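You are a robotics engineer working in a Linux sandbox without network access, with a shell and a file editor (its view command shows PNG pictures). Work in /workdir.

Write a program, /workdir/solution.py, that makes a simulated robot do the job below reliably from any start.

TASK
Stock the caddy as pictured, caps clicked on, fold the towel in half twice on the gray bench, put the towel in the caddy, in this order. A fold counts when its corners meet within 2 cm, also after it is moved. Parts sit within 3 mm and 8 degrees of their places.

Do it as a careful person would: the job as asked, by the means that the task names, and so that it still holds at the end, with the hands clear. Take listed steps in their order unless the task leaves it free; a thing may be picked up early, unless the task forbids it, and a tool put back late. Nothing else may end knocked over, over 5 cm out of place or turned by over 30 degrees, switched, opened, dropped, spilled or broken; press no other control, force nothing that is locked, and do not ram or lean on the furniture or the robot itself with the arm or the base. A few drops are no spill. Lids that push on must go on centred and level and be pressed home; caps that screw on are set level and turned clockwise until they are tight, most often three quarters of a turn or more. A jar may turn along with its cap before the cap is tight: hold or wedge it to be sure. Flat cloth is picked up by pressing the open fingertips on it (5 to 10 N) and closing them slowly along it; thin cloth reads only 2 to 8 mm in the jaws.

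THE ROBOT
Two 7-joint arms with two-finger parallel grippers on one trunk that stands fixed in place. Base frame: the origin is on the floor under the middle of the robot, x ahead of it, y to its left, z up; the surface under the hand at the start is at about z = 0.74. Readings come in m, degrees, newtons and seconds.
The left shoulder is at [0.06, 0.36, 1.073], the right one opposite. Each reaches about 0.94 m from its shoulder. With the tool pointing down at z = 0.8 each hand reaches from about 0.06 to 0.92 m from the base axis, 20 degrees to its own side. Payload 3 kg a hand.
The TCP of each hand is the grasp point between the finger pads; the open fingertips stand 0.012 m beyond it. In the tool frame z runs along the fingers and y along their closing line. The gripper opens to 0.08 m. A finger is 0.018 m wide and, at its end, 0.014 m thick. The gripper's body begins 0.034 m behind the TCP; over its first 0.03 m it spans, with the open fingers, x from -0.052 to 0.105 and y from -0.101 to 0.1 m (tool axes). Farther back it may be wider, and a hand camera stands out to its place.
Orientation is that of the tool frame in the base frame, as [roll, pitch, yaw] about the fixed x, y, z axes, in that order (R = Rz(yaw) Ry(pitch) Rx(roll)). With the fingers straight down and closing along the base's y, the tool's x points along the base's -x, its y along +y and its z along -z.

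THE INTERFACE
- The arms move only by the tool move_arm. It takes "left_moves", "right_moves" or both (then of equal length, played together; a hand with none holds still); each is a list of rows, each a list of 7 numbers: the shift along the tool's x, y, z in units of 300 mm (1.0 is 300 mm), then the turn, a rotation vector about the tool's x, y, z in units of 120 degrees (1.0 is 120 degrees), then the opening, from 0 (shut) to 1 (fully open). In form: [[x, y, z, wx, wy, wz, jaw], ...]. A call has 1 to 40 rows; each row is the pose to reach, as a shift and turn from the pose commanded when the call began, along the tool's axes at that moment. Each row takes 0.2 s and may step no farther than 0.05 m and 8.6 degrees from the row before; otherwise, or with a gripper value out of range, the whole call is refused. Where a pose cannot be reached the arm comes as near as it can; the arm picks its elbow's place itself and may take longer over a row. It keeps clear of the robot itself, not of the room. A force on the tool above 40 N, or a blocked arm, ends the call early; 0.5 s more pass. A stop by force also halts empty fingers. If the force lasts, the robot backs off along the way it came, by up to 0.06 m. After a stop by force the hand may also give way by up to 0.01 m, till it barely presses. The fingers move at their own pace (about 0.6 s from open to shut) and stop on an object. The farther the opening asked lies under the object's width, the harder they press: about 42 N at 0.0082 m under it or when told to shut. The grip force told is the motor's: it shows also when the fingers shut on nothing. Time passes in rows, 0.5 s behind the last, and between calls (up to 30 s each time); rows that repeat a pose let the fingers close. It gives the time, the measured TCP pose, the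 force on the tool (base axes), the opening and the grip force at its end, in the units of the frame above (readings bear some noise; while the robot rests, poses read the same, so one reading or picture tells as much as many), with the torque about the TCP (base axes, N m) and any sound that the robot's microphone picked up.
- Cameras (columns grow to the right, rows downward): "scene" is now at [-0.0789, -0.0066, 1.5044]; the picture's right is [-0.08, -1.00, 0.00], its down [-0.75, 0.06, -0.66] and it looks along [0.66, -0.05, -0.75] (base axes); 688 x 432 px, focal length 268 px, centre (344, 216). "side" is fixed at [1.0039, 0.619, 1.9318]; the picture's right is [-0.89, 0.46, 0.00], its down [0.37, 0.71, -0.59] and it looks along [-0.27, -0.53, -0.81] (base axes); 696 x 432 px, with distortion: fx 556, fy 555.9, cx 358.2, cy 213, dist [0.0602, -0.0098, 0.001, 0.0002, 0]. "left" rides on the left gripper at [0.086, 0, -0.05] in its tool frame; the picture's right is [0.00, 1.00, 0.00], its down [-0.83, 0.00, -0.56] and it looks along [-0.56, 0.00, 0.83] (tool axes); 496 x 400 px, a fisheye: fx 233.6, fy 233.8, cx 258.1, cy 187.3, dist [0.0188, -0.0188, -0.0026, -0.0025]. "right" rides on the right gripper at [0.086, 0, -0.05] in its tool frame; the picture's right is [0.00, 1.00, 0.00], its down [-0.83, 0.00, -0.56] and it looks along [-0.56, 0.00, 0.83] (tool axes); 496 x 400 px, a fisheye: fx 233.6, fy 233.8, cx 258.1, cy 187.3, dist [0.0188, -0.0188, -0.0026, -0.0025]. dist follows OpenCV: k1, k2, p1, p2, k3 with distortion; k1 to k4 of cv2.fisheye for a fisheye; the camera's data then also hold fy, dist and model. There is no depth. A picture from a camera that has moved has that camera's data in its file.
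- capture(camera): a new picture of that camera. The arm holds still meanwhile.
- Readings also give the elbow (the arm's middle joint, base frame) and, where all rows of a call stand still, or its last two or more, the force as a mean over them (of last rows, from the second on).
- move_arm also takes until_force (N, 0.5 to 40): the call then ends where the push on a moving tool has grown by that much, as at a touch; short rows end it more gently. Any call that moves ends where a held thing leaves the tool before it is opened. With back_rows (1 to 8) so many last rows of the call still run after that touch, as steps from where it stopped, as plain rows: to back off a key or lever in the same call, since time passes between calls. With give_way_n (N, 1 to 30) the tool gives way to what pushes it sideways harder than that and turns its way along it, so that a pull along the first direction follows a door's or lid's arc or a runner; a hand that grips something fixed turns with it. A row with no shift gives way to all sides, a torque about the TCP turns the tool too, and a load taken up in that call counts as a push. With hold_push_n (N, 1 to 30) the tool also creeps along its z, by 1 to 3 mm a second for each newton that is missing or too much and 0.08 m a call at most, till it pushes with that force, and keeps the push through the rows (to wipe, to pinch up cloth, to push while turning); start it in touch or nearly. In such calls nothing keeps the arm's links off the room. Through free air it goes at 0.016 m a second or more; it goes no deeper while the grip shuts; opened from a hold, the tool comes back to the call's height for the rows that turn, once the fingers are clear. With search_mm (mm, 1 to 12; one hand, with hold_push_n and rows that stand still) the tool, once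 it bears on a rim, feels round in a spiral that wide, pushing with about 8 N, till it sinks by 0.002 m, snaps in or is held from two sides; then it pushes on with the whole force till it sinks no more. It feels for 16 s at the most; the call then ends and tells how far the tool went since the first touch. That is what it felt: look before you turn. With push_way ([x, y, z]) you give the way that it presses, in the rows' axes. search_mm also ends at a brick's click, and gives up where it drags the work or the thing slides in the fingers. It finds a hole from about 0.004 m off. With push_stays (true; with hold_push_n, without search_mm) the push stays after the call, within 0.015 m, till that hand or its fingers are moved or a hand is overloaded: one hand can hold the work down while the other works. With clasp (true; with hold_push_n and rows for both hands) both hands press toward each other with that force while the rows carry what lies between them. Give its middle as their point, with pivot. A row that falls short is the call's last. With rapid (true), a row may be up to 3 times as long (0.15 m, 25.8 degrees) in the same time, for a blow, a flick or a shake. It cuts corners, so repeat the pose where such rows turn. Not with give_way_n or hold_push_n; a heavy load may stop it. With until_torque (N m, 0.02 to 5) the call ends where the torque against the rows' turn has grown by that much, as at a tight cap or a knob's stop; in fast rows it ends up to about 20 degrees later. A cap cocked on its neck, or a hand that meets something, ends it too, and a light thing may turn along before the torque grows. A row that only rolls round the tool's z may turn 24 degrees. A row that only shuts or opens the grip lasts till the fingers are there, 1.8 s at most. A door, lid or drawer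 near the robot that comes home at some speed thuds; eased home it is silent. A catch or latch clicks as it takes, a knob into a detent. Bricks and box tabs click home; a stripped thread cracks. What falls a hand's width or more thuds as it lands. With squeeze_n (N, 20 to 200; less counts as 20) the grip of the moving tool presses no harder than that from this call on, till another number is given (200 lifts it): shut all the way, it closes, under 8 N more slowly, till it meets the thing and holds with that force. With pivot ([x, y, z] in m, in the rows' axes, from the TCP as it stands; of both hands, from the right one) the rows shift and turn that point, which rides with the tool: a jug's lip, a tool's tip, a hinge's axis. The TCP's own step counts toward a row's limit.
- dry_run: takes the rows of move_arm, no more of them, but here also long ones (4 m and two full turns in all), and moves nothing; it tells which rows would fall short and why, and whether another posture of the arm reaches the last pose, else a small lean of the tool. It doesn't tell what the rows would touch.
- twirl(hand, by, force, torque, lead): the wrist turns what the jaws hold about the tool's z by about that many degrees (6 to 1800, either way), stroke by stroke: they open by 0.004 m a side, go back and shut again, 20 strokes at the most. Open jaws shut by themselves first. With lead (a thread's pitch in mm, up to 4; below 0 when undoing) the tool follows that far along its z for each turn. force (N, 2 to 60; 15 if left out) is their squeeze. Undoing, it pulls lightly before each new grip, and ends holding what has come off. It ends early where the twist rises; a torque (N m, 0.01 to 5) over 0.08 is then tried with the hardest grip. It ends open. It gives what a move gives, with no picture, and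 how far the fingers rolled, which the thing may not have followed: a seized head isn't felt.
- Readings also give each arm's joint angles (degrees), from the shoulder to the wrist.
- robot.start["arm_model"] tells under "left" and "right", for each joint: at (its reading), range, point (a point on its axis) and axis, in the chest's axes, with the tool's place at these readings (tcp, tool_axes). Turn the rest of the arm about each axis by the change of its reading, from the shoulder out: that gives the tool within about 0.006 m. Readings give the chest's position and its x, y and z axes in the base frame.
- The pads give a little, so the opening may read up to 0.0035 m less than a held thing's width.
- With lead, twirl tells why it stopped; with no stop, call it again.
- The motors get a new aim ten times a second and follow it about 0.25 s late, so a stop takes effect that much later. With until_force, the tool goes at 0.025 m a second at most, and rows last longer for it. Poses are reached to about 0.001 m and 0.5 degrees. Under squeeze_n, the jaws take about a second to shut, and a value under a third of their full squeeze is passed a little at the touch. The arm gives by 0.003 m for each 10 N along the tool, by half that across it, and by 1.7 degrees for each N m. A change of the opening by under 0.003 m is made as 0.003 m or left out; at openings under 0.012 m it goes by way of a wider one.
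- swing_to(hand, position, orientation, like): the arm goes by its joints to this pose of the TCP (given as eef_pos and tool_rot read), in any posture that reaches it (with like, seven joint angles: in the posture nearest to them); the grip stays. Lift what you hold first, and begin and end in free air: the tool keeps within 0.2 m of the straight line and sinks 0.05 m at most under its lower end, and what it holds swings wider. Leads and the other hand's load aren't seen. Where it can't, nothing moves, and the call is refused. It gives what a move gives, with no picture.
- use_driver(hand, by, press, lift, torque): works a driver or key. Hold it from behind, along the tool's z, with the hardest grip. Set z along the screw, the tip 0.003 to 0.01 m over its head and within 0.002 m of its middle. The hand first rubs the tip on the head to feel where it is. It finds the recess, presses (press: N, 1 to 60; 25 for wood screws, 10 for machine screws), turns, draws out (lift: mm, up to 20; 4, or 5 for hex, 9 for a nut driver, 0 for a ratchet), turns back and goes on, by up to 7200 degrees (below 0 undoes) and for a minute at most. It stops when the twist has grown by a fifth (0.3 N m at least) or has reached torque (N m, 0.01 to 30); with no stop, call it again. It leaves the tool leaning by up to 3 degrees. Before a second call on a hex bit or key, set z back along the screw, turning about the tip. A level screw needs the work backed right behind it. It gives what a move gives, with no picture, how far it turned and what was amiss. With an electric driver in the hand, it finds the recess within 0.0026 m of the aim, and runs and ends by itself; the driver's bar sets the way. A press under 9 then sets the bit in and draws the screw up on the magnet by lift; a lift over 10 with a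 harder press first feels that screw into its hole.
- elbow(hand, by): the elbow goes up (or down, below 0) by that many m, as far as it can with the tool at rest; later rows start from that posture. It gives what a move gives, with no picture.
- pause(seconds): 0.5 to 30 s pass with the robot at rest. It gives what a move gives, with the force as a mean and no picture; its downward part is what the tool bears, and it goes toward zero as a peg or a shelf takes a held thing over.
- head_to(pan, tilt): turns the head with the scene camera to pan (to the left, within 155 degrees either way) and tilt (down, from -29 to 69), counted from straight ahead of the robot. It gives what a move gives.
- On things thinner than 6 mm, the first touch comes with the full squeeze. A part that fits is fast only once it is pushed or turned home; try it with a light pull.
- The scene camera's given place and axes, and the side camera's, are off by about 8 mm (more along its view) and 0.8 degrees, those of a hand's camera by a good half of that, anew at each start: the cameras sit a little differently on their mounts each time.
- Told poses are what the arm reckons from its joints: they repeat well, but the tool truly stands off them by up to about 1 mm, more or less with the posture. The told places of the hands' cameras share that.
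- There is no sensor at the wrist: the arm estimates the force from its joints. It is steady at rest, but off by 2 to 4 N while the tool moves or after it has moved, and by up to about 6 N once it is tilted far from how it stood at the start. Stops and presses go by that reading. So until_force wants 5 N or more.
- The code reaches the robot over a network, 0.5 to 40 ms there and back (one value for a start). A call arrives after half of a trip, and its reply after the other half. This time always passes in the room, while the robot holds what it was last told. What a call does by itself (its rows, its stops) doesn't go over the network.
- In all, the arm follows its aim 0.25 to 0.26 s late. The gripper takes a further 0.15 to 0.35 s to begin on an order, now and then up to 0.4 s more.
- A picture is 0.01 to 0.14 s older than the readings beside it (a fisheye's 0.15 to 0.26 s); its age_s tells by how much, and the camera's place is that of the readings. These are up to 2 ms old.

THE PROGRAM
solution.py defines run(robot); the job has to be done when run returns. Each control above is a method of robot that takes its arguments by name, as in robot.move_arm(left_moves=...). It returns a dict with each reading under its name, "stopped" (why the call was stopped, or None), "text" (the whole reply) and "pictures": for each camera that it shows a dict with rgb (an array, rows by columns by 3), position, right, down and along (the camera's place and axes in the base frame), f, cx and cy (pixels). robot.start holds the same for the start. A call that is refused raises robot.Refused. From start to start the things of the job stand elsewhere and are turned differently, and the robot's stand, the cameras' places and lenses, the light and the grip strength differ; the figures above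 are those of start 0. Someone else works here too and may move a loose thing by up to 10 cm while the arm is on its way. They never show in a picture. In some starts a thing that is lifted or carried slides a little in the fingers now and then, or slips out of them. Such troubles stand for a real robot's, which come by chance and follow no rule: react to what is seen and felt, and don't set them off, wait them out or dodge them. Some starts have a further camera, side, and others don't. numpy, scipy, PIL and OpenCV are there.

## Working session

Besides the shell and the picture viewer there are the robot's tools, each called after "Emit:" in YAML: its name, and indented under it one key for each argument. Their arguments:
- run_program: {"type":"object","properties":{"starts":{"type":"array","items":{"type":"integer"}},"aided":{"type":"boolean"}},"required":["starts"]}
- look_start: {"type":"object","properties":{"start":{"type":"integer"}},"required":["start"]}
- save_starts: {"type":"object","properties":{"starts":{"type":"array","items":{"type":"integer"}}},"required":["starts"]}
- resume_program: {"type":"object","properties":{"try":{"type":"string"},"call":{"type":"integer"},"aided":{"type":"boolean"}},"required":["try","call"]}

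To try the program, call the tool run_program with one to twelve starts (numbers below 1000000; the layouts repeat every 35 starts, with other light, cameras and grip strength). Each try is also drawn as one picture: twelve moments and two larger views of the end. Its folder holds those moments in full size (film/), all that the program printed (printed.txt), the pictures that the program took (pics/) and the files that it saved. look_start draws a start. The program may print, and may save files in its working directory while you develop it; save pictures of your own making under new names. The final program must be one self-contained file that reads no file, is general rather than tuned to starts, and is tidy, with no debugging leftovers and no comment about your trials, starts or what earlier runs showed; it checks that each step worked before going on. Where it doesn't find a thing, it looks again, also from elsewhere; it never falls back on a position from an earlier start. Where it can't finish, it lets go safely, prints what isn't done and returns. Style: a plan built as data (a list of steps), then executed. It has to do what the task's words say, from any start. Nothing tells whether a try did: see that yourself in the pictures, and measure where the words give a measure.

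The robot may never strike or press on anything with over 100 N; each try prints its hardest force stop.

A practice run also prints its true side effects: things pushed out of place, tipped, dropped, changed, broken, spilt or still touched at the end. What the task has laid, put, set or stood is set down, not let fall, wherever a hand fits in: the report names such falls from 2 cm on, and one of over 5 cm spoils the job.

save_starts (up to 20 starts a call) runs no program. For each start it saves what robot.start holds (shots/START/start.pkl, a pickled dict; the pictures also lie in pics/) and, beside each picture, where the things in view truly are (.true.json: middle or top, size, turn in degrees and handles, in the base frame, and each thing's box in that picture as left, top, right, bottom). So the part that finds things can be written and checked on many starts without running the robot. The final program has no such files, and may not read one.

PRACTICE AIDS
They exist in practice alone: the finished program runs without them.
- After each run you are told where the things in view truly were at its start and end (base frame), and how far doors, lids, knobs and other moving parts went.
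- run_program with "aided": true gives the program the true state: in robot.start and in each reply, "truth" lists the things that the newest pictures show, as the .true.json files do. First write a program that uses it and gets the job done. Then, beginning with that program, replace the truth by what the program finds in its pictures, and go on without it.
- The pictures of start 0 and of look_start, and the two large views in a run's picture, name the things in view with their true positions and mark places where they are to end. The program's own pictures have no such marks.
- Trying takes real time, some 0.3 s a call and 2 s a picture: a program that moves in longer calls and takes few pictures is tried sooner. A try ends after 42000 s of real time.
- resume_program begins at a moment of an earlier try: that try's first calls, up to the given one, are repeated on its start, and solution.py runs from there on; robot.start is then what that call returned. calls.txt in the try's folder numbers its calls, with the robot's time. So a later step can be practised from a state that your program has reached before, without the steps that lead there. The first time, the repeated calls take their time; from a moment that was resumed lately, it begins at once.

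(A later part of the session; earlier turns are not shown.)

```bash
cd /workdir && cat src/e_scene.py src/h_plan.py
```

```text
# ---------------------------------------------------------------- what stands on the bench, and how to take it

@dataclasses.dataclass(eq=False)
class Thing:
    """place is in the base frame; seat, in the caddy's, is set once it is stocked; doubt is that of its turn, in degrees."""
    name: str
    kind: Kind
    colour: str
    place: np.ndarray = None
    seat: np.ndarray = None
    doubt: float = 0.0
    taken_from: list = dataclasses.field(default_factory=list)

    def cloud(self):
        return apply(self.place, self.kind.shape.cloud)

    def covers(self, points):
        return np.all(abs(apply(inverse(self.place), points)[..., :2]) < self.kind.shape.cloud.max(0)[:2], -1)


@dataclasses.dataclass
class Carry:
    """A hand comes to reach, holds the thing at grasp (both in the thing's frame) and sets it down at goal."""
    thing: Thing
    hand: str
    grasp: np.ndarray
    reach: np.ndarray
    width: float
    opening: float
    goal: np.ndarray


def hand_parts(inner, opening):
    """Boxes that bound the hand, endless toward the wrist: x from, x to, |y| from, |y| to, z of the front."""
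    a, b = inner / 2, opening / 2
    return np.array([(-0.009, 0.009, a, b + 0.0145, 0.012), (-0.0105, 0.0105, a, b + 0.021, -0.008),
                     (-0.0105, 0.0105, a, b + 0.027, -0.018), (-0.032, 0.032, 0, 0.102, -0.034),
                     (0, 0.106, 0, 0.018, -0.034), (-0.052, 0.05, 0, 0.05, -0.04)], np.float32)


def corners_of(parts, tools):
    local = np.array([(x, s * y, z) for *xs, y0, y1, z in parts for x in xs for y in (y0, y1) for s in (-1, 1)])
    return local @ tools[..., :3, :3].swapaxes(-1, -2) + tools[..., None, :3, 3]


def gap_to(parts, tools, points):
    """For each tool pose, the least distance from the hand's parts to the points."""
    local = (points.astype(np.float32) - tools[:, None, :3, 3].astype(np.float32)) @ tools[:, :3, :3].astype(np.float32)
    x, y, z = local[..., 0], abs(local[..., 1]), local[..., 2]
    squares = [(x - np.clip(x, x0, x1)) ** 2 + (y - np.clip(y, y0, y1)) ** 2 + np.maximum(z - front, 0) ** 2
               for x0, x1, y0, y1, front in parts]
    return np.sqrt(np.min(squares, (0, 2), initial=1.0))


def backed(tool, by):
    return shifted(tool, -by * tool[:3, 2])


def grasps_of(kind, widths, spots, rolls=(0,)):
    """Grips across the thing's axis: the tool in its frame as it holds and as it takes, width, spin, pitch and cost.

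    widths gives the width at each spin about the axis; each spot is (height, set back, set aside, cost)."""
    grasps = []
    for pitch, (height, back, aside, cost) in itertools.product(range(-180, 180, 5), spots):
        for spin, width in widths.items():
            tool = pose(height * Z, down(spin, pitch)) @ pose((aside, 0, -back), UPRIGHT)
            if gap_to(hand_parts(0, 0)[3:], tool[None], kind.shape.cloud[::3])[0] > 0.0025:
                grasps += [(tool, tool @ spun(X, roll), width, spin, pitch, cost + (roll != 0)) for roll in rolls]
    return [np.array(column) for column in zip(*grasps)]


ROUND = range(0, 360, 15)
GRASPS = {
    BOTTLE: grasps_of(BOTTLE, dict.fromkeys(ROUND, 0.036), [(0.004, 0, 0, 0), (0.0125, 0, 0, 0.1), (0.0165, 0, 0, 0.4)] + [
        (height, back, 0, 1 + 60 * back) for height in (0.01, -0.004, -0.018, -0.03) for back in (0.002, 0.006, 0.0095)]),
    BLOCK: grasps_of(BLOCK, {0: 0.0246, 90: 0.0396, 180: 0.0246, 270: 0.0396},
                     [(0.012, 0.002, 0, 0), (0.012, 0.007, 0, 0.1), (0.02, 0.003, 0, 0.3), (0.02, 0.007, 0, 0.5)] +
                     [(height, 0.01, 0, 1) for height in (-0.018, 0, 0.018)], (0, -10, 10)),
    CAP: grasps_of(CAP, dict.fromkeys(ROUND, 0.026), [(0, back, 0, 30 * back) for back in (0.002, 0.0045, 0.007)] + [
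        (0, back, aside, 1 + 50 * back) for back in (0.005, 0.009, 0.0125) for aside in (-0.005, 0, 0.005)], (0, -10, 10))}
GAZE = np.array([-0.44, 0.0, 0.9])
STRADDLE = 0.018


class Scene:
    """The things as last seen, and the room that they leave to a hand."""

    def __init__(self, arms):
        self.arms = arms
        self.towel, self.caddy = Thing("towel", TOWEL, "orange"), Thing("caddy", CADDY, "white")
        self.board, self.tub = Thing("board", BOARD, "wood"), Thing("tub", TUB, "blue")
        self.goods = [Thing("polish bottle", BOTTLE, "yellow"), Thing("cleaner bottle", BOTTLE, "green"),
                      Thing("first cap", CAP, "black"), Thing("second cap", CAP, "black"),
                      Thing("red block", BLOCK, "red"), Thing("blue block", BLOCK, "blue")]
        self.leaflet = Thing("leaflet", LEAFLET, "white")
        self.middle = None
        self.shunned = {hand: [] for hand in HANDS}

    def named(self, name):
        return next(thing for thing in self.goods if thing.name == name)

    def nearer_hand(self, point):
        """The right hand wherever it has room to look round a point, else the left."""
        return "right" if norm((point - self.arms["right"].base)[:2]) < 0.66 else "left"

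    def move_caddy(self, place):
        self.caddy.place = place
        for thing in self.goods:
            if thing.seat is not None:
                thing.place = place @ thing.seat

    def ground(self, points):
        """The height of what a thing would rest on under each point."""
        height = np.full(np.shape(points)[:-1], BENCH)
        for thing in (self.towel, self.board, self.tub, self.caddy):
            if thing.place is not None:
                height = np.where(thing.covers(points), thing.cloud()[:, 2].max(), height)
        if self.caddy.place is not None:
            in_bay = np.all(abs(apply(inverse(self.caddy.place), points) - BAY)[..., :2] < BAY_SIZE / 2, -1)
            height = np.where(in_bay, self.caddy.place[2, 3] + BAY[2], height)
        return height

    def settled(self, kind, place):
        """The place, set flat on its ground where it nearly is so; a round thing that does not stand gets a level y."""
        rot, tilt, snap = place[:3, :3], tilt_of(place), 18 if kind is BOTTLE else 12
        if kind is not BLOCK and snap < tilt < 180 - snap:
            rot = turn(Z, bearing(rot[:, 2])) @ turn(Y, tilt)
        axis = np.argmax(abs(rot[2]))
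        up = rot[:, axis] * np.sign(rot[2, axis])
        if up[2] > np.cos(np.radians(snap if kind is CAP or tilt < snap else 5)):
            rot = Rotation.from_rotvec(np.cross(up, Z) / np.sinc(np.arccos(min(up[2], 1)) / np.pi)).as_matrix() @ rot
            height = self.ground(place[:3, 3]) + kind.lift(rot)
            if abs(height - place[2, 3]) < 0.004:
                return pose(at_height(place[:3, 3], height), rot)
        return pose(place[:3, 3], rot)

    def obstacles(self, but=()):
        clouds = [t.cloud() for t in (*self.goods, self.tub) if t.place is not None and t not in but]
        clouds += [apply(t.place, t.kind.shape.middles) for t in (self.board, self.caddy) if t.place is not None]
        return np.vstack(clouds + [np.zeros((1, 3))])

    def leaflet_gap(self, points):
        """How far the points keep from the leaflet; till it is found, from all the room behind the towel."""
        place, half = self.leaflet.place, 0.22
        if place is None:
            place, half = pose(self.middle + 0.225 * X, turn(Y, -70)), 0.35
        local = apply(inverse(place), points)
        return np.max([local[..., 2], abs(local[..., 1]) - half, points[..., 2] - BENCH - 0.28], 0)

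    def leaflet_room(self, tools):
        """How far the open hand keeps from the leaflet at each pose."""
        parts = hand_parts(0, OPEN)
        gap = self.leaflet_gap(corners_of(parts, tools)).min(1)
        if self.leaflet.place is None:
            return gap
        return np.minimum(gap, gap_to(parts, tools, apply(self.leaflet.place, LEAFLET.shape.middles[::2])) - 0.005)

    def room(self, hand, tools):
        """Degrees left to the joints' ends; it runs out, too, toward the bench, what stands on it and the robot's body."""
        arm = self.arms[hand]
        q, room = arm.solve(tools)
        wrist, flange = arm.forward(q)[3][:, 4], tools[:, :3, 3] - 0.2 * tools[:, :3, 2]
        things = spatial.cKDTree(self.obstacles())
        gaps = [wrist[:, 2] - BENCH - 0.1, self.leaflet_room(tools) - 0.01]
        for point, radius in (wrist, 0.1), (flange, 0.06):
            gaps += [self.leaflet_gap(point) - radius, things.query(point, distance_upper_bound=0.2)[0] - radius]
        for post, radius in (np.zeros(3), 0.14), (self.arms[OTHER[hand]].base, 0.21):
            gaps += [norm((point - post)[:, :2]) - radius for point in (wrist, flange)]
        gap = np.min(gaps, 0)
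        return np.minimum(room, np.where(gap > 0, 5 + 500 * gap, 100 * gap - 1)), q

    def cost_of(self, hand, tools, width, but):
        """What speaks against each pose of a hand with its fingers just open around a thing, and its free room."""
        parts = hand_parts(width, width + 0.008)
        corners = corners_of(parts, tools)
        fine = (corners[..., 2] - self.ground(corners)).min(1) > 0.002 + 0.012 * abs(tools[:, 2, 1])
        for failed in self.shunned[hand]:
            fine &= (norm(tools[:, :3, 3] - failed[:3, 3]) > 0.03) | (np.sum(tools[:, :3, :3] * failed[:3, :3], (1, 2)) < 2.6)
        fine = np.flatnonzero(fine)
        cost, gap = np.full(len(tools), np.inf), np.zeros(len(tools))
        if len(fine):
            room, q = self.room(hand, tools[fine])
            for by in -0.1 * tools[fine, :3, 2], 0.08 * Z:
                away = tools[fine]
                away[:, :3, 3] += by
                room = np.minimum(room, self.arms[hand].solve(away, q, 8)[1] + 3)
            points = self.obstacles(but)
            points = points[spatial.cKDTree(tools[fine, :3, 3]).query(points)[0] < 0.17]
            gap[fine] = gap_to(parts, tools[fine], points)
            roll, lean = abs(self.arms[hand].roll(q)), 180 - tilt_of(tools[fine])
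            folded = ramp(norm(self.arms[hand].wrist(tools[fine])[:, :2]), 0.42, 0.34) * ramp(lean, 20, 45)
            cost[fine] = np.where((room > 5) & (gap[fine] > 0.002) & (lean < 76) & (folded < 1),
                                  (lean / 40) ** 2 + lean / 100 + roll / 400 + 2 * folded + 2 * ramp(room, 15, 5)
                                  + 2 * ramp(gap[fine], 0.012, 0.002) ** 2, np.inf)
        return cost, gap

    def plan(self, thing, hands, goals, pitches=180, awkward=False):
        """The best way to carry the thing to one of the places that goals(spin) lists; None if there is none."""
        grasps, reaches, widths, spins, pitch, extra = GRASPS[thing.kind]
        places = [thing.place] + [thing.place @ spun(X, 180)] * (thing.kind is BLOCK)
        picks = []
        for hand, place, width in itertools.product(hands, places, np.unique(widths)):
            tools = place @ reaches
            each = np.flatnonzero((widths == width) & (abs(pitch) <= pitches) & ((extra >= 1) == awkward)
                                  & (tilt_of(tools) > (145 if awkward else 120)) & (abs(tools[:, 2, 1]) < 0.3))
            cost, gap = self.cost_of(hand, tools[each], width, [thing])
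            cost += extra[each] + 3 * abs(tools[each, 2, 1])
            picks += [(c, hand, place, k, g) for c, k, g in zip(cost, each, gap) if np.isfinite(c)]
        best, least, known = None, np.inf, {}
        for cost, hand, place, k, gap in sorted(picks, key=lambda pick: pick[0]):
            if cost >= least:
                break
            options = np.array(goals(spins[k]))
            tools = options @ grasps[k]
            key = hand, widths[k], np.round(tools[0] + 1e-6, 4).tobytes()
            if key not in known:
                known[key] = self.cost_of(hand, tools, widths[k], [thing])[0]
            total = cost + known[key] + abs(wrap(tilt_of(options), 90)) / 8
            if total.min() < least:
                least, best = total.min(), (place, Carry(
                    thing, hand, grasps[k], reaches[k], widths[k], widths[k] + np.clip(gap + 0.005, 0.008, 0.022),
                    options[total.argmin()]))
        if best is None:
            return None
        thing.place = best[0]
        return best[1]

    def headroom(self, path, held=None):
        """The height at which a hand, with what it holds, clears everything along the path."""
        path = np.array([blend(a, b, s) for a, b in zip(path, path[1:]) for s in np.linspace(0, 1, 5)])
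        points = self.obstacles([held.thing] if held else [])
        lean = np.sin(np.radians(tilt_of(path))).max()
        near = spatial.cKDTree(path[:, :2, 3]).query(points[:, :2])[0] < 0.14 + 0.15 * lean
        lowest = corners_of(hand_parts(0, OPEN), path)[..., 2].min(1)
        if held:
            lowest = np.minimum(lowest, [apply(t, held.thing.kind.shape.cloud)[:, 2].min() for t in path @ inverse(held.grasp)])
        return points[near, 2].max(initial=BENCH + 0.02) + 0.02 + (path[:, 2, 3] - lowest).max()

    def free_spots(self, thing, ready):
        """Level spots with room about them: a few on hard ground, and one on the towel, which creeps under a load.

        A thing that is ready for its seat needs little room, but the right hand has to reach it; any other needs a new spot."""
        spots = self.middle + np.mgrid[-0.12:0.15:0.02, -0.12:0.51:0.02, 0:1].reshape(3, -1).T
        heights = self.ground(spots[:, None] + np.insert(circle(0.064, 12), 2, 0, 1))
        spots[:, 2] = heights[:, 0]
        others = self.obstacles([thing])
        free = spatial.cKDTree(others[others[:, 2] > BOARD_TOP + 0.002, :2]).query(spots[:, :2])[0]
        stretch = {hand: abs(norm((spots - arm.base)[:, :2]) - 0.56) for hand, arm in self.arms.items()}
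        near, far = np.sort(list(stretch.values()), 0)
        on_towel = self.towel.covers(spots[:, None] + np.insert(circle(0.11, 12), 2, 0, 1))
        soft = on_towel.all(1)
        even = (np.ptp(heights, 1) == 0) & (soft == on_towel.any(1))
        for old in [] if ready else [thing.place[:3, 3], *thing.taken_from[-2:]]:
            even &= norm((spots - old)[:, :2]) > 0.07
        costs = np.where(even, 3 * np.maximum(0.13 - free, 0) + np.maximum(far if ready else near, 0.08), np.inf)
        fit = (free > 0.065) & (stretch["right"] < 0.2) if ready else (free > 0.115) & (near < 0.13)
        hard = []
        for i in np.argsort(costs):
            if even[i] and fit[i] and not soft[i] and all(norm(spots[i] - spot) > 0.07 for spot in hard):
                hard.append(spots[i])
        return hard[:3], [spots[np.argmin(costs + 10 * ~soft + far)]]

    def press_on(self, thing):
        """The hand and the pose that set both fingertips on a low thing, astride if it can roll; None if no pose is free."""
        middle, axis, heights = thing.place[:3, 3], bearing(thing.place[:3, 2]), thing.cloud()[:, 2]
        rolls = thing.kind is not BLOCK and 45 < tilt_of(thing.place) < 135
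        leans, yaws = (range(-24, 25, 6), (0, 180)) if rolls else ([0], ROUND)
        top = (heights.max() - middle[2] + 0.012) * Z
        tools = np.array([pose(middle, turn(heading(axis), lean)) @ pose(top, down(axis + yaw, pitch))
                          for lean, yaw, pitch in itertools.product(leans, yaws, range(-30, 31, 15))])
        costs = {hand: self.cost_of(hand, tools, STRADDLE, [thing])[0] for hand in HANDS}
        hand = min(HANDS, key=lambda hand: costs[hand].min())
        return hand, tools[costs[hand].argmin()] if np.ptp(heights) < 0.045 and np.isfinite(costs[hand].min()) else None

    def way_out(self, thing):
        """The short slide along its ground that gives the thing most room within easy reach; None if none is free."""
        middle, cloud, others = thing.place[:3, 3], thing.cloud(), self.obstacles([thing])
        every, tall = spatial.cKDTree(others), spatial.cKDTree(others[others[:, 2] > BOARD_TOP + 0.002, :2])

        def is_free(way):
            ahead, left, _ = middle + way - self.middle
            return (ahead > -0.16 and abs(left) < 0.54 and self.leaflet_gap(cloud + way).min() > 0.01
                    and self.towel.covers(cloud + way).sum() <= self.towel.covers(cloud).sum()
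                    and min(every.query(cloud + share * way)[0].min() for share in (0.2, 0.6, 1)) > 0.004)

        def ease(way):
            stretch = min(abs(norm((middle + way - arm.base)[:2]) - 0.55) for arm in self.arms.values())
            return min(tall.query((middle + way)[:2])[0], self.leaflet_gap(middle + way) / 2, 0.13) - max(stretch, 0.1) / 2

        return max(filter(is_free, (0.05 * heading(angle) for angle in ROUND)), key=ease, default=None)

    def stage(self, thing, spots, leans):
        """Places on the spots with the thing leaning so about the fingers' closing line; if lying, its top toward the robot."""
        def goals(spin):
            rots = [turn(Y, lean) @ turn(Z, -spin) for lean in leans]
            return [pose(spot + Z * lift, turned_rot) for spot in spots for rot, lift in zip(rots, map(thing.kind.lift, rots))
                    for turned_rot in turned(rot, 0, 360, 20) if abs(rot[2, 2]) > 0.5 or turned_rot[0, 2] < -0.3]
        return goals

    def viewpoint(self, hand, target, yaw, tilt, distance):
        """The pose in reach that comes nearest to showing the target from that side and distance."""
        changes = np.array(list(itertools.product(range(-180, 180, 20), (0, 15, -12), (0, 0.05, 0.1, 0.2))))
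        inward = level(self.arms[hand].base - target)
        rots = [down(yaw + turn_by, tilt + tilt_by) for turn_by, tilt_by, _ in changes]
        tools = np.array([pose(target - rot @ (GAZE * distance + CAMERA) + inward * back, rot)
                          for rot, back in zip(rots, changes[:, 2])])
        tools[:, 2, 3] = np.maximum(tools[:, 2, 3], 0.875)
        room = self.room(hand, tools)[0]
        return tools[np.argmin(abs(changes) @ (1 / 30, 1 / 15, 15) + 2 * ramp(room, 15, 3) + np.maximum(3 - room, 0) * 10)]


# ---------------------------------------------------------------- the job

PLAN = [
    ("find the work", Folder.find_towel),
    ("look the bench over", Folder.survey),
    ("stock the polish bottle", Folder.stock, "polish bottle"),
    ("stock the cleaner bottle", Folder.stock, "cleaner bottle"),
    ("cap the polish bottle", Folder.stock, "first cap", "polish bottle"),
    ("cap the cleaner bottle", Folder.stock, "second cap", "cleaner bottle"),
    ("stock the red block", Folder.stock, "red block"),
    ("stock the blue block", Folder.stock, "blue block"),
    ("fold the towel in half", Folder.fold_once),
    ("fold it in half again", Folder.fold_again),
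    ("find the caddy again", Folder.find_caddy),
    ("slide the towel next to the caddy", Folder.line_up),
    ("stroke it flat", Folder.smooth),
    ("line it up with the caddy", Folder.line_up),
    ("draw it into the caddy", Folder.draw_in),
    ("lay it flat in the bay", Folder.square_up),
]
TRIES = 4


def carry_out(worker, what, step, *arguments):
    """Tries a step, each time after the first with free hands and a new look; tells whether it is done."""
    for attempt in range(TRIES):
        try:
            if attempt:
                worker.free_hands()
                worker.look_again()
            step(worker, *arguments)
            return True
        except (Trouble, worker.body.robot.Refused) as trouble:
            print(f"{what}: {trouble}")
    return False


def run(robot):
    worker = Folder(robot)
    undone = list(itertools.dropwhile(lambda step: carry_out(worker, *step), PLAN))
    worker.free_hands()
    print("Not done: " + ", ".join(step[0] for step in undone) if undone else "Done.")
```

```bash
cd /workdir && sed -n 1,260p src/f_stock.py
```

```text
# ---------------------------------------------------------------- looking around

# Where each hand looks, from the towel's middle: (ahead, to the left), yaw, tilt, distance.
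GOODS_TOUR = [((-0.04, 0.31), 0, 10, 0.29), ((-0.04, 0.31), -90, 10, 0.29), ((-0.04, 0.29), -175, 15, 0.29),
              ((-0.06, 0.12), -170, 0, 0.23), ((0.0, 0.1), -85, 20, 0.24), ((-0.08, 0.14), 0, 0, 0.23)]
CADDY_TOUR = [((-0.04, -0.03), 0, 10, 0.29), ((-0.02, -0.03), 90, 10, 0.29), ((0.0, -0.05), 175, 15, 0.29),
              ((-0.08, -0.25), 170, 0, 0.23), ((0.0, -0.25), 85, 20, 0.24), ((-0.08, -0.25), 0, 0, 0.23)]
FLAT = (0.006, 0.006, 0.0002, 0.2, 0.2, 6)
SLID = (0.006, 0.006, 0.0002, 0.2, 0.2, 0.01)
SURE = 5


class Lookout:
    """Finds things with the cameras and takes the hands about above them."""

    def __init__(self, robot):
        self.body = Body(robot)
        self.scene = Scene(self.body.arms)
        self.held = None

    def go(self, goals, jaw=None):
        paths = [[self.body.tcp(hand), *self.body.route(hand, goal, 0)] for hand, goal in goals.items()]
        self.body.travel(goals, max(self.scene.headroom(path, self.held) for path in paths), jaw)

    def parking(self, hand):
        return pose((0.38, 0.5 * SIDE[hand], 1.05), down(-60 * SIDE[hand]))

    def park(self, hand):
        """Takes the empty hand aside, and its arm into a plain posture."""
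        if not self.body.is_at(hand, self.parking(hand)):
            self.go({hand: self.parking(hand)}, OPEN)
        if self.body.twist(hand) > 15:
            self.body.unwind(hand, self.parking(hand))

    def make_way(self, hand):
        """Parks the other hand, and this one, too, if it is empty and its arm has wound itself up."""
        self.park(OTHER[hand])
        if not self.held and self.body.twist(hand) > 90:
            self.park(hand)

    def tour(self, tours):
        """The hands' views from each of their stations."""
        views = {hand: [] for hand in tours}
        for stations in zip(*tours.values()):
            self.go({hand: self.scene.viewpoint(hand, self.scene.middle + (*offset, 0), *how)
                     for hand, (offset, *how) in zip(tours, stations)}, OPEN)
            for hand in tours:
                views[hand].append(self.body.look(hand))
        return views

    def look_at(self, hand, target, yaw, tilt=0, distance=0.2):
        self.make_way(hand)
        self.go({hand: self.scene.viewpoint(hand, target, yaw, tilt, distance)}, None if self.held else OPEN)
        return self.body.look(hand)

    def find_towel(self):
        """Finds the towel, about which the work lies, with the head's camera."""
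        robot = self.body.robot
        for pan, tilt in (None, None), (0, 45), (-25, 45), (25, 45), (0, 60):
            if pan is not None:
                self.body.travel({hand: self.parking(hand) for hand in HANDS}, 1.0)
                robot.head_to(pan=pan, tilt=tilt)
            view = View(robot.capture(camera="scene")["pictures"]["scene"])
            grid = np.mgrid[0.1:1.1:0.01, -0.8:0.8:0.01, BENCH:1].transpose(1, 2, 3, 0)[:, :, 0]
            orange = view.sample("orange", grid)
            votes = 2 * ndimage.uniform_filter(orange, 32) - ndimage.uniform_filter(orange, 42)
            if votes.max() > 0.9:
                self.scene.middle = grid.reshape(-1, 3)[votes.argmax()]
                self.scene.towel.place = pose(self.scene.middle + 0.001 * Z, UPRIGHT)
                return
        raise Trouble("the towel is not in sight")

    def survey(self):
        """Sights the hand cameras in and finds everything."""
        for hand in HANDS:
            if self.body.twist(hand) > 45:
                self.park(hand)
        views = self.tour({"left": GOODS_TOUR, "right": CADDY_TOUR})
        for hand in HANDS:
            if not self.body.mount[hand].any():
                self.body.mount[hand] = calibrate(views[hand])
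                views[hand] = [view.corrected(self.body.mount[hand]) for view in views[hand]]
        scene = self.scene
        if self.find_flat(scene.towel, views["left"][3:] + views["right"][:3], scene.middle, 0.12) and scene.caddy.place is None:
            scene.middle = at_height(scene.towel.place[:3, 3], BENCH)
        self.find_leaflet(views["left"][3:] + views["right"][:3])
        self.find_flat(scene.board, views["left"][:3], scene.middle + 0.32 * Y, 0.14)
        self.find_flat(scene.tub, views["left"][:3], scene.middle + (0.15, 0.48, 0), 0.18)
        if not self.find_flat(scene.caddy, [self.unhidden(v) for v in views["right"][3:]], scene.middle - 0.33 * Y, 0.12):
            self.find_caddy()
        scene.move_caddy(scene.caddy.place)
        loose = [thing for thing in scene.goods if thing.seat is None]
        for thing in loose:
            thing.place = None
        self.find_loose(loose, views["left"], (-0.23, 0.0), (0.27, 0.62))
        self.find_loose([thing for thing in loose if thing.place is None], views["right"], (-0.23, -0.55), (0.27, 0.1))
        for thing in loose:
            if thing.place is not None and (thing.kind is CAP or (thing.kind is BOTTLE and tilt_of(thing.place) < 5)):
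                thing.doubt = 180

    def find_flat(self, thing, views, near, span, strictness=1.0):
        fits = [hunt(thing.kind, thing.colour, views, near, span)]
        if thing.place is not None:
            fits.append(refine(thing.kind.shape, thing.colour, views, thing.place, FLAT, reaches=(9, 5, 3, 2)))
        place, share = max(fits, key=lambda fit: fit[1])
        found = share > strictness * thing.kind.sure
        if found:
            thing.place = place
        return found

    def find_leaflet(self, views):
        """Finds the line of the leaflet's foot, then its ends."""
        place = hunt(LEAFLET, "white", views, self.scene.middle + 0.305 * X, 0.065)[0]
        shifts = np.outer(np.arange(-0.15, 0.15, 0.004), place[:3, 1])
        place = shifted(place, shifts[contrast(LEAFLET.shape, "white", views, place, shifts, 0.005).argmax()])
        place, share = refine(LEAFLET.shape, "white", views, place, FLAT)
        if share > LEAFLET.sure:
            self.scene.leaflet.place = place

    def find_caddy(self):
        """Finds the caddy from two sides; where glare hides much of its rim, a fainter fit from three will do."""
        near = self.scene.middle - 0.33 * Y if self.scene.caddy.place is None else self.scene.caddy.place[:3, 3]
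        views = []
        for yaw, distance, strictness in (90, 0.28, None), (0, 0.28, 1.0), (160, 0.2, 0.6):
            views.append(self.unhidden(self.look_at("right", near - 0.05 * X, yaw, 10, distance)))
            if strictness and self.find_flat(self.scene.caddy, views, near, 0.14, strictness):
                return self.scene.move_caddy(self.scene.caddy.place)
        raise Trouble("the caddy is not in sight")

    def follow_caddy(self, view):
        """Takes down a small shift of the caddy; tells whether the view shows it about where it was."""
        place, share = refine(CADDY.shape, "white", [self.unhidden(view)], self.scene.caddy.place, FLAT, reaches=(8, 5, 3, 2))
        if share > CADDY.sure:
            self.scene.move_caddy(place)
        return share > CADDY.sure

    def unhidden(self, view, but=None):
        """The view without what is held and what stands in the caddy."""
        if self.held:
            view = view.without(apply(view.tool @ inverse(self.held.grasp), self.held.thing.kind.shape.cloud))
        for thing in self.scene.goods:
            if thing.seat is not None and thing is not but:
                view = view.without(thing.cloud())
        return view

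    def find_loose(self, things, views, low, high):
        """Looks for the things between two corners, counted from the towel's middle."""
        scene, fits = self.scene, {}
        for thing in things:
            kind, colour = thing.kind, thing.colour
            if colour not in fits:
                spots = blobs(colour, views, scene.middle[:2] + low, scene.middle[:2] + high, 0.03 if kind is CAP else 0.05)
                fits[colour] = [hunt(kind, colour, views, spot, 0.032 if kind is BOTTLE else 0.016,
                                     (0.001, max(scene.ground(spot), BOARD_TOP) - BENCH)) for spot in spots]
            taken = [t.place[:3, 3] for t in scene.goods if t.place is not None and t is not thing]
            free = [(place, share) for place, share in fits[colour]
                    if share > kind.sure and all(norm((place[:3, 3] - p)[:2]) > 0.015 for p in taken)
                    and any(view.sample(colour, apply(place, 0.6 * kind.shape.cloud)).mean() > 0.1 for view in views)]
            if free:
                self.note(thing, max(free, key=lambda fit: fit[1])[0], views)

    def note(self, thing, place, views):
        """Takes down a loose thing's place, with the way that a cap opens or a label faces."""
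        place = refine(thing.kind.shape, thing.colour, views, self.scene.settled(thing.kind, place), FLAT, reaches=(3, 2))[0]
        thing.place, thing.doubt = self.scene.settled(thing.kind, place), 0
        if thing.kind is CAP:
            place, evidence = hollow_end_down(thing.place, views)
            thing.place, thing.doubt = self.scene.settled(CAP, place), 180 * (evidence < 0.6)
        if thing.kind is BOTTLE and tilt_of(thing.place) < 5:
            thing.place, thing.doubt = label_forward(thing.place, thing.colour, views)

    def look_around(self, thing, hand):
        """Finds a thing anew near where it was, from two sides, or three while its label or hollow is unseen."""
        near, views = thing.place[:3, 3], []
        corner = (near - self.scene.middle)[:2]
        facing = bearing(-self.body.tcp(hand)[:3, 0])
        yaws = bearing(near - self.body.arms[hand].base) + np.array([-55, 55, -150 * SIDE[hand]])
        for yaw in sorted(yaws[:2], key=lambda yaw: abs(wrap(yaw - facing))) + [yaws[2]]:
            views.append(self.unhidden(self.look_at(hand, near, yaw, -15 if thing.kind is BOTTLE else -5, 0.2)))
            if len(views) > 1:
                thing.place = None
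                self.find_loose([thing], views, corner - 0.13, corner + 0.13)
                if thing.place is not None and thing.doubt <= SURE:
                    return
        if thing.place is None:
            raise Trouble(f"the {thing.name} is not where it was")
        thing.doubt *= thing.doubt > 2 * SURE


# ---------------------------------------------------------------- stocking the caddy

CAP_ON_NECK = 0.0405
SQUEEZE = {BOTTLE: 30, BLOCK: 30, CAP: 200}
PLAY = {BOTTLE: 0.0024, BLOCK: 0.0014, CAP: 0.002}
PROBES = [(0, 0), (1, 0), (-1, 0), (0, 1), (0, -1), (1.5, 1), (-1.5, -1), (1.5, -1), (-1.5, 1)]
MEETING = np.array([0.45, 0.0, 1.0])
STILL = (0.001, 0.001, 0.0002, 0.2, 0.2, 0.5)


class Stocker(Lookout):
    """Brings the goods to their seats, by way of a free spot where one grip will not do."""

    def seat_of(self, thing, bottle):
        """Where the thing belongs, in the base frame."""
        if bottle:
            return pose(bottle.place[:3, 3] + CAP_ON_NECK * Z, UPRIGHT)
        spot = (*POCKETS[thing.colour], BAY[2] + thing.kind.lift(UPRIGHT))
        return self.scene.caddy.place @ pose(spot, turn(Z, 180 if thing.kind is BOTTLE else 90))

    def stock(self, name, on=None):
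        thing, bottle = self.scene.named(name), on and self.scene.named(on)
        for moves in range(8):
            if thing.place is None:
                raise Trouble(f"the {name} is not in sight")
            if thing.seat is not None and (self.press_cap(thing) if bottle else self.check_seat(thing)):
                return
            if thing.doubt > SURE:
                self.look_around(thing, self.scene.nearer_hand(thing.place[:3, 3]))
            carry, finish = self.next_carry(thing, bottle, bold=moves > 0)
            if carry is None:
                self.draw_clear(thing)
            elif self.pick(carry):
                finish(carry)
        raise Trouble(f"the {name} cannot be brought to its seat")

    def next_carry(self, thing, bottle, bold):
        """The next move toward the seat and its second half; if bold, an awkward grip comes before a mere change of spot."""
        scene, seat = self.scene, self.seat_of(thing, bottle)
        turns = {BOTTLE: [0], BLOCK: [0, 180], CAP: ROUND}[thing.kind]
        if thing.doubt <= SURE:
            carry = scene.plan(thing, ["right"], lambda spin: [seat @ spun(Z, a - spin * (len(turns) > 2)) for a in turns], 15)
            if carry:
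                return carry, lambda carry: self.insert(carry, bottle)
        if thing.kind is CAP and tilt_of(thing.place) > 125:
            for awkward, hand in itertools.product((False, True), HANDS):
                carry = scene.plan(thing, [hand], lambda spin: [thing.place], awkward=awkward)
                if carry:
                    return carry, self.turn_over
        others = [t for t in scene.goods if t is not thing and t.seat is None and t.place is not None]
        others = [t for t in others if norm(t.place[:3, 3] - thing.place[:3, 3]) < 0.13]
        others.sort(key=lambda t: norm(t.place[:3, 3] - thing.place[:3, 3]))
        ways = [(thing, 0, False)] + [(thing, 0, True)] * bold + [(thing, 90, False), (thing, 0, True), (thing, 90, True)]
        ways += [(t, lean, awkward) for awkward in (False, True) for t in others for lean in (0, 90, 180)]
        for mover, lean, awkward in ways:
            leans = [side + off for side in {lean, wrap(-lean)} for off in ((0, -7, 7, -14, 14) if mover.kind is CAP else (0,))]
            for spots in filter(len, scene.free_spots(mover, ready=mover is thing and lean == 0)):
                carry = scene.plan(mover, HANDS, scene.stage(mover, spots, leans), awkward=awkward)
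                if carry:
                    return carry, self.set_down
        return None, None

    def draw_clear(self, thing):
        """Draws a low thing that no grip can get at toward more room, under the fingertips."""
        body, (hand, tool), way = self.body, self.scene.press_on(thing), self.scene.way_out(thing)
        if tool is None or way is None:
            raise Trouble(f"no grip is free on the {thing.name}")
        self.make_way(hand)
        self.go({hand: shifted(tool, 0.02 * Z)}, STRADDLE)
```

```bash
cd /workdir && sed -n 260,500p src/f_stock.py
```

```text
        self.go({hand: shifted(tool, 0.02 * Z)}, STRADDLE)
        body.shift([hand], -0.026 * Z, step=0.002, until_force=5)
        push = {"hold_push_n": 6, "push_way": (-body.tcp(hand)[2, :3]).tolist()}
        body.move({hand: body.tcp(hand)}, rows=5, **push)
        body.shift([hand], way, step=0.004, **push)
        body.shift([hand], 0.07 * Z, step=0.01)
        thing.place = shifted(thing.place, way)
        self.look_around(thing, hand)

    def pick(self, carry):
        """Takes the thing, unless a last look shows it elsewhere than planned."""
        body, thing, hand = self.body, carry.thing, carry.hand
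        self.make_way(hand)
        self.scene.shunned[hand].append(thing.place @ carry.reach)
        self.go({hand: backed(thing.place @ carry.reach, 0.1)}, carry.opening)
        self.scene.shunned[hand].pop()
        unturned = thing.kind is BOTTLE and tilt_of(thing.place) < 5
        place, share = refine(thing.kind.shape, thing.colour, [body.look(hand)], thing.place, SLID if unturned else FLAT)
        if share < 0.7 * thing.kind.sure or norm(place[:3, 3] - thing.place[:3, 3]) > 0.005:
            self.look_around(thing, hand)
            return False
        tool = place @ carry.reach
        body.move({hand: backed(tool, 0.065)})
        if body.move({hand: tool}, until_force=9) or norm(body.tcp(hand)[:3, 3] - tool[:3, 3]) > 0.003:
            body.move({hand: backed(tool, 0.1)})
            self.scene.shunned[hand].append(tool)
            raise Trouble(f"something is in the way to the {thing.name}")
        body.move({hand: tool}, jaw=0, rows=3, squeeze_n=SQUEEZE[thing.kind])
        self.held = carry
        thing.taken_from.append(place[:3, 3])
        self.check_grip()
        body.shift([hand], 0.02 * Z, step=0.01)
        self.check_grip()
        return True

    def check_grip(self):
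        if abs(self.body.width(self.held.hand) + 0.001 - self.held.width) > 0.004:
            raise Trouble(f"the {self.held.thing.name} is not in the grip")

    def bring(self, aim):
        """Carries the held thing to the pose that aim() gives for its grip; returns the view from there."""
        for _ in range(4):
            try:
                self.go({self.held.hand: aim()})
                return self.look_at_grip()
            except Trouble as trouble:
                self.look_at_grip()
                if "blocked" in str(trouble):
                    break
        raise Trouble(f"the {self.held.thing.name} cannot be carried there")

    def look_at_grip(self):
        """A view that tells whether the held thing has slid in the fingers."""
        carry, thing = self.held, self.held.thing
        view = self.body.look(carry.hand)
        self.check_grip()
        guess = view.tool @ inverse(carry.grasp)
        place, gain = in_fingers(thing.kind.shape, view, guess)
        slid = (place[:3, 3] - guess[:3, 3]) @ view.tool[:3, :3]
        if gain > (0.15 if thing.kind is BOTTLE else 0.05):
            askew = abs(slid[0]) > 0.004 or angle_between(place, guess) > 6
            guess = place if askew else shifted(guess, slid[2] * view.tool[:3, 2])
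        if thing.kind is BOTTLE and tilt_of(guess) < 20:
            guess = guess @ spun(Z, label_turn(guess, view) or 0)
        carry.grasp = inverse(guess) @ view.tool
        return view

    def let_go(self):
        carry, hand = self.held, self.held.hand
        carry.thing.place = self.body.tcp(hand) @ inverse(carry.grasp)
        self.body.move({hand: self.body.tcp(hand)}, jaw=carry.width + 0.01)
        self.held = None
        self.body.shift([hand], 0.07 * Z, step=0.015)

    def set_down(self, carry):
        """Sets the held thing down at the carry's goal without pressing it, and finds it there."""
        body, hand, thing = self.body, carry.hand, carry.thing
        planned = carry.goal @ carry.grasp

        def aim(above):
            tool = planned
            if thing.kind is not CAP and tilt_of(carry.goal) < 10:
                lean = np.cross((tool @ inverse(carry.grasp))[:3, 2], Z) @ tool[:3, 1]
                tool = tool @ spun(Y, np.degrees(lean))
            lowest = min(apply(tool @ inverse(carry.grasp), thing.kind.shape.cloud)[:, 2].min(),
                         corners_of(hand_parts(0, carry.opening), tool)[:, 2].min())
            return shifted(tool, (self.scene.ground(carry.goal[:3, 3]) + above - lowest) * Z)

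        self.bring(lambda: aim(0.03))
        body.move({hand: aim(0.01)}, step=0.01)
        body.move({hand: aim(0.002)}, step=0.002, until_force=5)
        self.let_go()
        self.look_around(thing, hand)

    def turn_over(self, carry):
        """Passes the held cap to the other hand, which takes it crosswise from its closed end and sets it down."""
        body, scene, cap, giver = self.body, self.scene, carry.thing, carry.hand
        taker = OTHER[giver]
        giving, taking = (turn(Y, roll) @ down(90 * SIDE[hand], 90) for hand, roll in ((giver, -45), (taker, -135)))

        def offer():
            return pose(MEETING, giving @ turn(Y, -np.degrees(np.arctan2(carry.grasp[2, 0], carry.grasp[2, 2]))))

        def take(short):
            return backed(pose((body.tcp(giver) @ inverse(carry.grasp))[:3, 3], taking), short)

        self.bring(offer)
        self.go({giver: offer()})
        self.go({taker: take(0.1)}, carry.width + 0.022)
        self.look_at_grip()
        body.move({taker: take(0.04)})
        if body.move({taker: take(0.007)}, until_force=9):
            body.move({taker: take(0.1)})
            raise Trouble(f"the {cap.name} cannot be passed on")
        body.move({taker: body.tcp(taker)}, jaw=0, rows=3, squeeze_n=SQUEEZE[CAP])
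        if abs(body.width(taker) + 0.001 - carry.width) > 0.004:
            body.move({taker: body.tcp(taker)}, jaw=carry.width + 0.022)
            body.move({taker: take(0.1)})
            raise Trouble(f"the {cap.name} cannot be passed on")
        body.move({giver: body.tcp(giver)}, jaw=carry.width + 0.02)
        body.move({giver: backed(body.tcp(giver), 0.1)}, step=0.02)
        grasp = pose(0.007 * Z, down())
        self.held = carry = Carry(cap, taker, grasp, grasp, carry.width, carry.width + 0.01, None)
        self.make_way(taker)
        for spots in filter(len, scene.free_spots(cap, ready=True)):
            goals = np.array(scene.stage(cap, spots, [0])(0))
            cost = scene.cost_of(taker, goals @ grasp, carry.width, [cap])[0]
            if np.isfinite(cost.min()):
                carry.goal = goals[cost.argmin()]
                return self.set_down(carry)
        raise Trouble(f"no spot is free for the {cap.name}")

    def aside(self):
        """A free spot for the held thing, in reach of the hand that holds it."""
        hard, soft = self.scene.free_spots(self.held.thing, ready=self.held.hand == "right")
        return next((spot for spot in hard if norm((spot - self.body.arms[self.held.hand].base)[:2]) < 0.76), soft[0])

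    def insert(self, carry, bottle):
        """Sets the held thing into its pocket or onto its bottle."""
        body, scene, thing, hand = self.body, self.scene, carry.thing, carry.hand
        depth = 0.012 if bottle else POCKET_DEPTH
        turn_in_seat = inverse(self.seat_of(thing, bottle)) @ carry.goal

        def aim(above):
            return shifted(self.seat_of(thing, bottle) @ turn_in_seat @ carry.grasp, above * Z)

        def over_caddy():
            return aim(0.04) if bottle else shifted(aim(0.1), 0.04 * scene.caddy.place[:3, 0])

        if not self.follow_caddy(self.bring(over_caddy)):
            self.find_caddy()
            self.bring(over_caddy)
        for _ in range(2):
            if not np.isfinite(scene.cost_of(hand, aim(0)[None], carry.width, [thing, bottle])[0][0]):
                break
            body.move({hand: [aim(body.tcp(hand)[2, 3] - aim(0)[2, 3]), aim(depth + 0.015)]})
            view = self.look_at_grip()
            if bottle:
                bottle.place = refine(BOTTLE.shape, bottle.colour, [self.unhidden(view, bottle)], bottle.place, STILL)[0]
            else:
                scene.move_caddy(refine(CADDY.shape, "white", [self.unhidden(view)], scene.caddy.place, STILL)[0])
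            body.clicked = False
            if self.feel_in(aim(0), depth):
                if bottle and not body.clicked:
                    body.move({hand: body.tcp(hand)}, rows=8, hold_push_n=28, push_way=(-body.tcp(hand)[2, :3]).tolist())
                self.let_go()
                thing.seat = inverse(scene.caddy.place) @ self.seat_of(thing, bottle)
                return scene.move_caddy(scene.caddy.place)
        raise Trouble(f"the {thing.name} does not go in")

    def feel_in(self, home, depth):
        """Lowers the held thing gently toward home, and round about it where it meets the rim; tells whether it sank."""
        body, hand = self.body, self.held.hand
        ahead = level(home[:3, 0]) * PLAY[self.held.thing.kind]
        clear = []
        for x, y in PROBES:
            tool = shifted(home, x * ahead + y * np.cross(Z, ahead))
            if body.move({hand: clear + [shifted(tool, (depth + 0.003) * Z)]}, step=0.01, until_force=15):
                break
            body.move({hand: shifted(tool, -0.003 * Z)}, step=0.002, until_force=6)
            if 0.004 < body.tcp(hand)[2, 3] - home[2, 3] < depth - 0.005:
                body.move({hand: body.tcp(hand)}, rows=8, hold_push_n=12, push_way=(-tool[2, :3]).tolist())
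            self.check_grip()
            if body.tcp(hand)[2, 3] - home[2, 3] < depth - 0.008:
                return True
            clear = [shifted(tool, (depth + 0.002) * Z)]
        body.shift([hand], 0.015 * Z, step=0.005)
        return False

    def check_seat(self, thing):
        """Looks from the side whether the thing stands in its pocket; a bottle whose label faces off is loose again."""
        scene, side = self.scene, -np.sign(POCKETS[thing.colour][1] - 0.06)
        for yaw, tilt in (80 * side, -10), (0, 0), (130 * side, -10):
            view = self.look_at("right", thing.place[:3, 3], yaw, tilt, 0.2)
            self.follow_caddy(view)
            view = self.unhidden(view, thing)
            place, share = refine(thing.kind.shape, thing.colour, [view], thing.place, SLID)
            if share > 0.7 * thing.kind.sure and norm(place[:3, 3] - thing.place[:3, 3]) < 0.004:
                off = (thing.kind is BOTTLE and label_turn(place, view)) or 0
                if abs(off) > 5.5:
                    thing.place, thing.seat = scene.caddy.place @ thing.seat @ spun(Z, off), None
                return abs(off) <= 5.5
        thing.seat = None
        raise Trouble(f"the {thing.name} is not in its seat")

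    def press_cap(self, cap):
        """Presses the cap with both fingertips unless it has been heard to click."""
        body = self.body
        top = pose(cap.place[:3, 3] + 0.02 * Z, body.tcp("right")[:3, :3])
        for _ in range(2):
            if body.clicked:
                break
            self.go({"right": shifted(top, 0.015 * Z)}, 0.013)
            body.move({"right": shifted(top, -0.004 * Z)}, until_force=6)
            body.move({"right": body.tcp("right")}, rows=10, hold_push_n=30)
            body.shift(["right"], 0.04 * Z, step=0.01)
        if not body.clicked:
            cap.seat = None
            raise Trouble(f"the {cap.name} does not click")
        return True

    def free_hands(self):
        """Lets go of what is held at a free spot, and raises the hands."""
        body = self.body
        if self.held and body.width(self.held.hand) > 0.008:
            hand = self.held.hand
            body.shift([hand], 0.03 * Z, step=0.01)
            above = pose(self.aside() + 0.13 * Z, body.tcp(hand)[:3, :3])
            body.move({hand: body.route(hand, above, 0.96)})
            body.shift([hand], -0.115 * Z, until_force=5)
            self.let_go()
        self.held = None
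        for hand in HANDS:
            body.rise(hand, 0.93)

    def look_again(self):
        if self.scene.middle is not None:
            self.survey()
```

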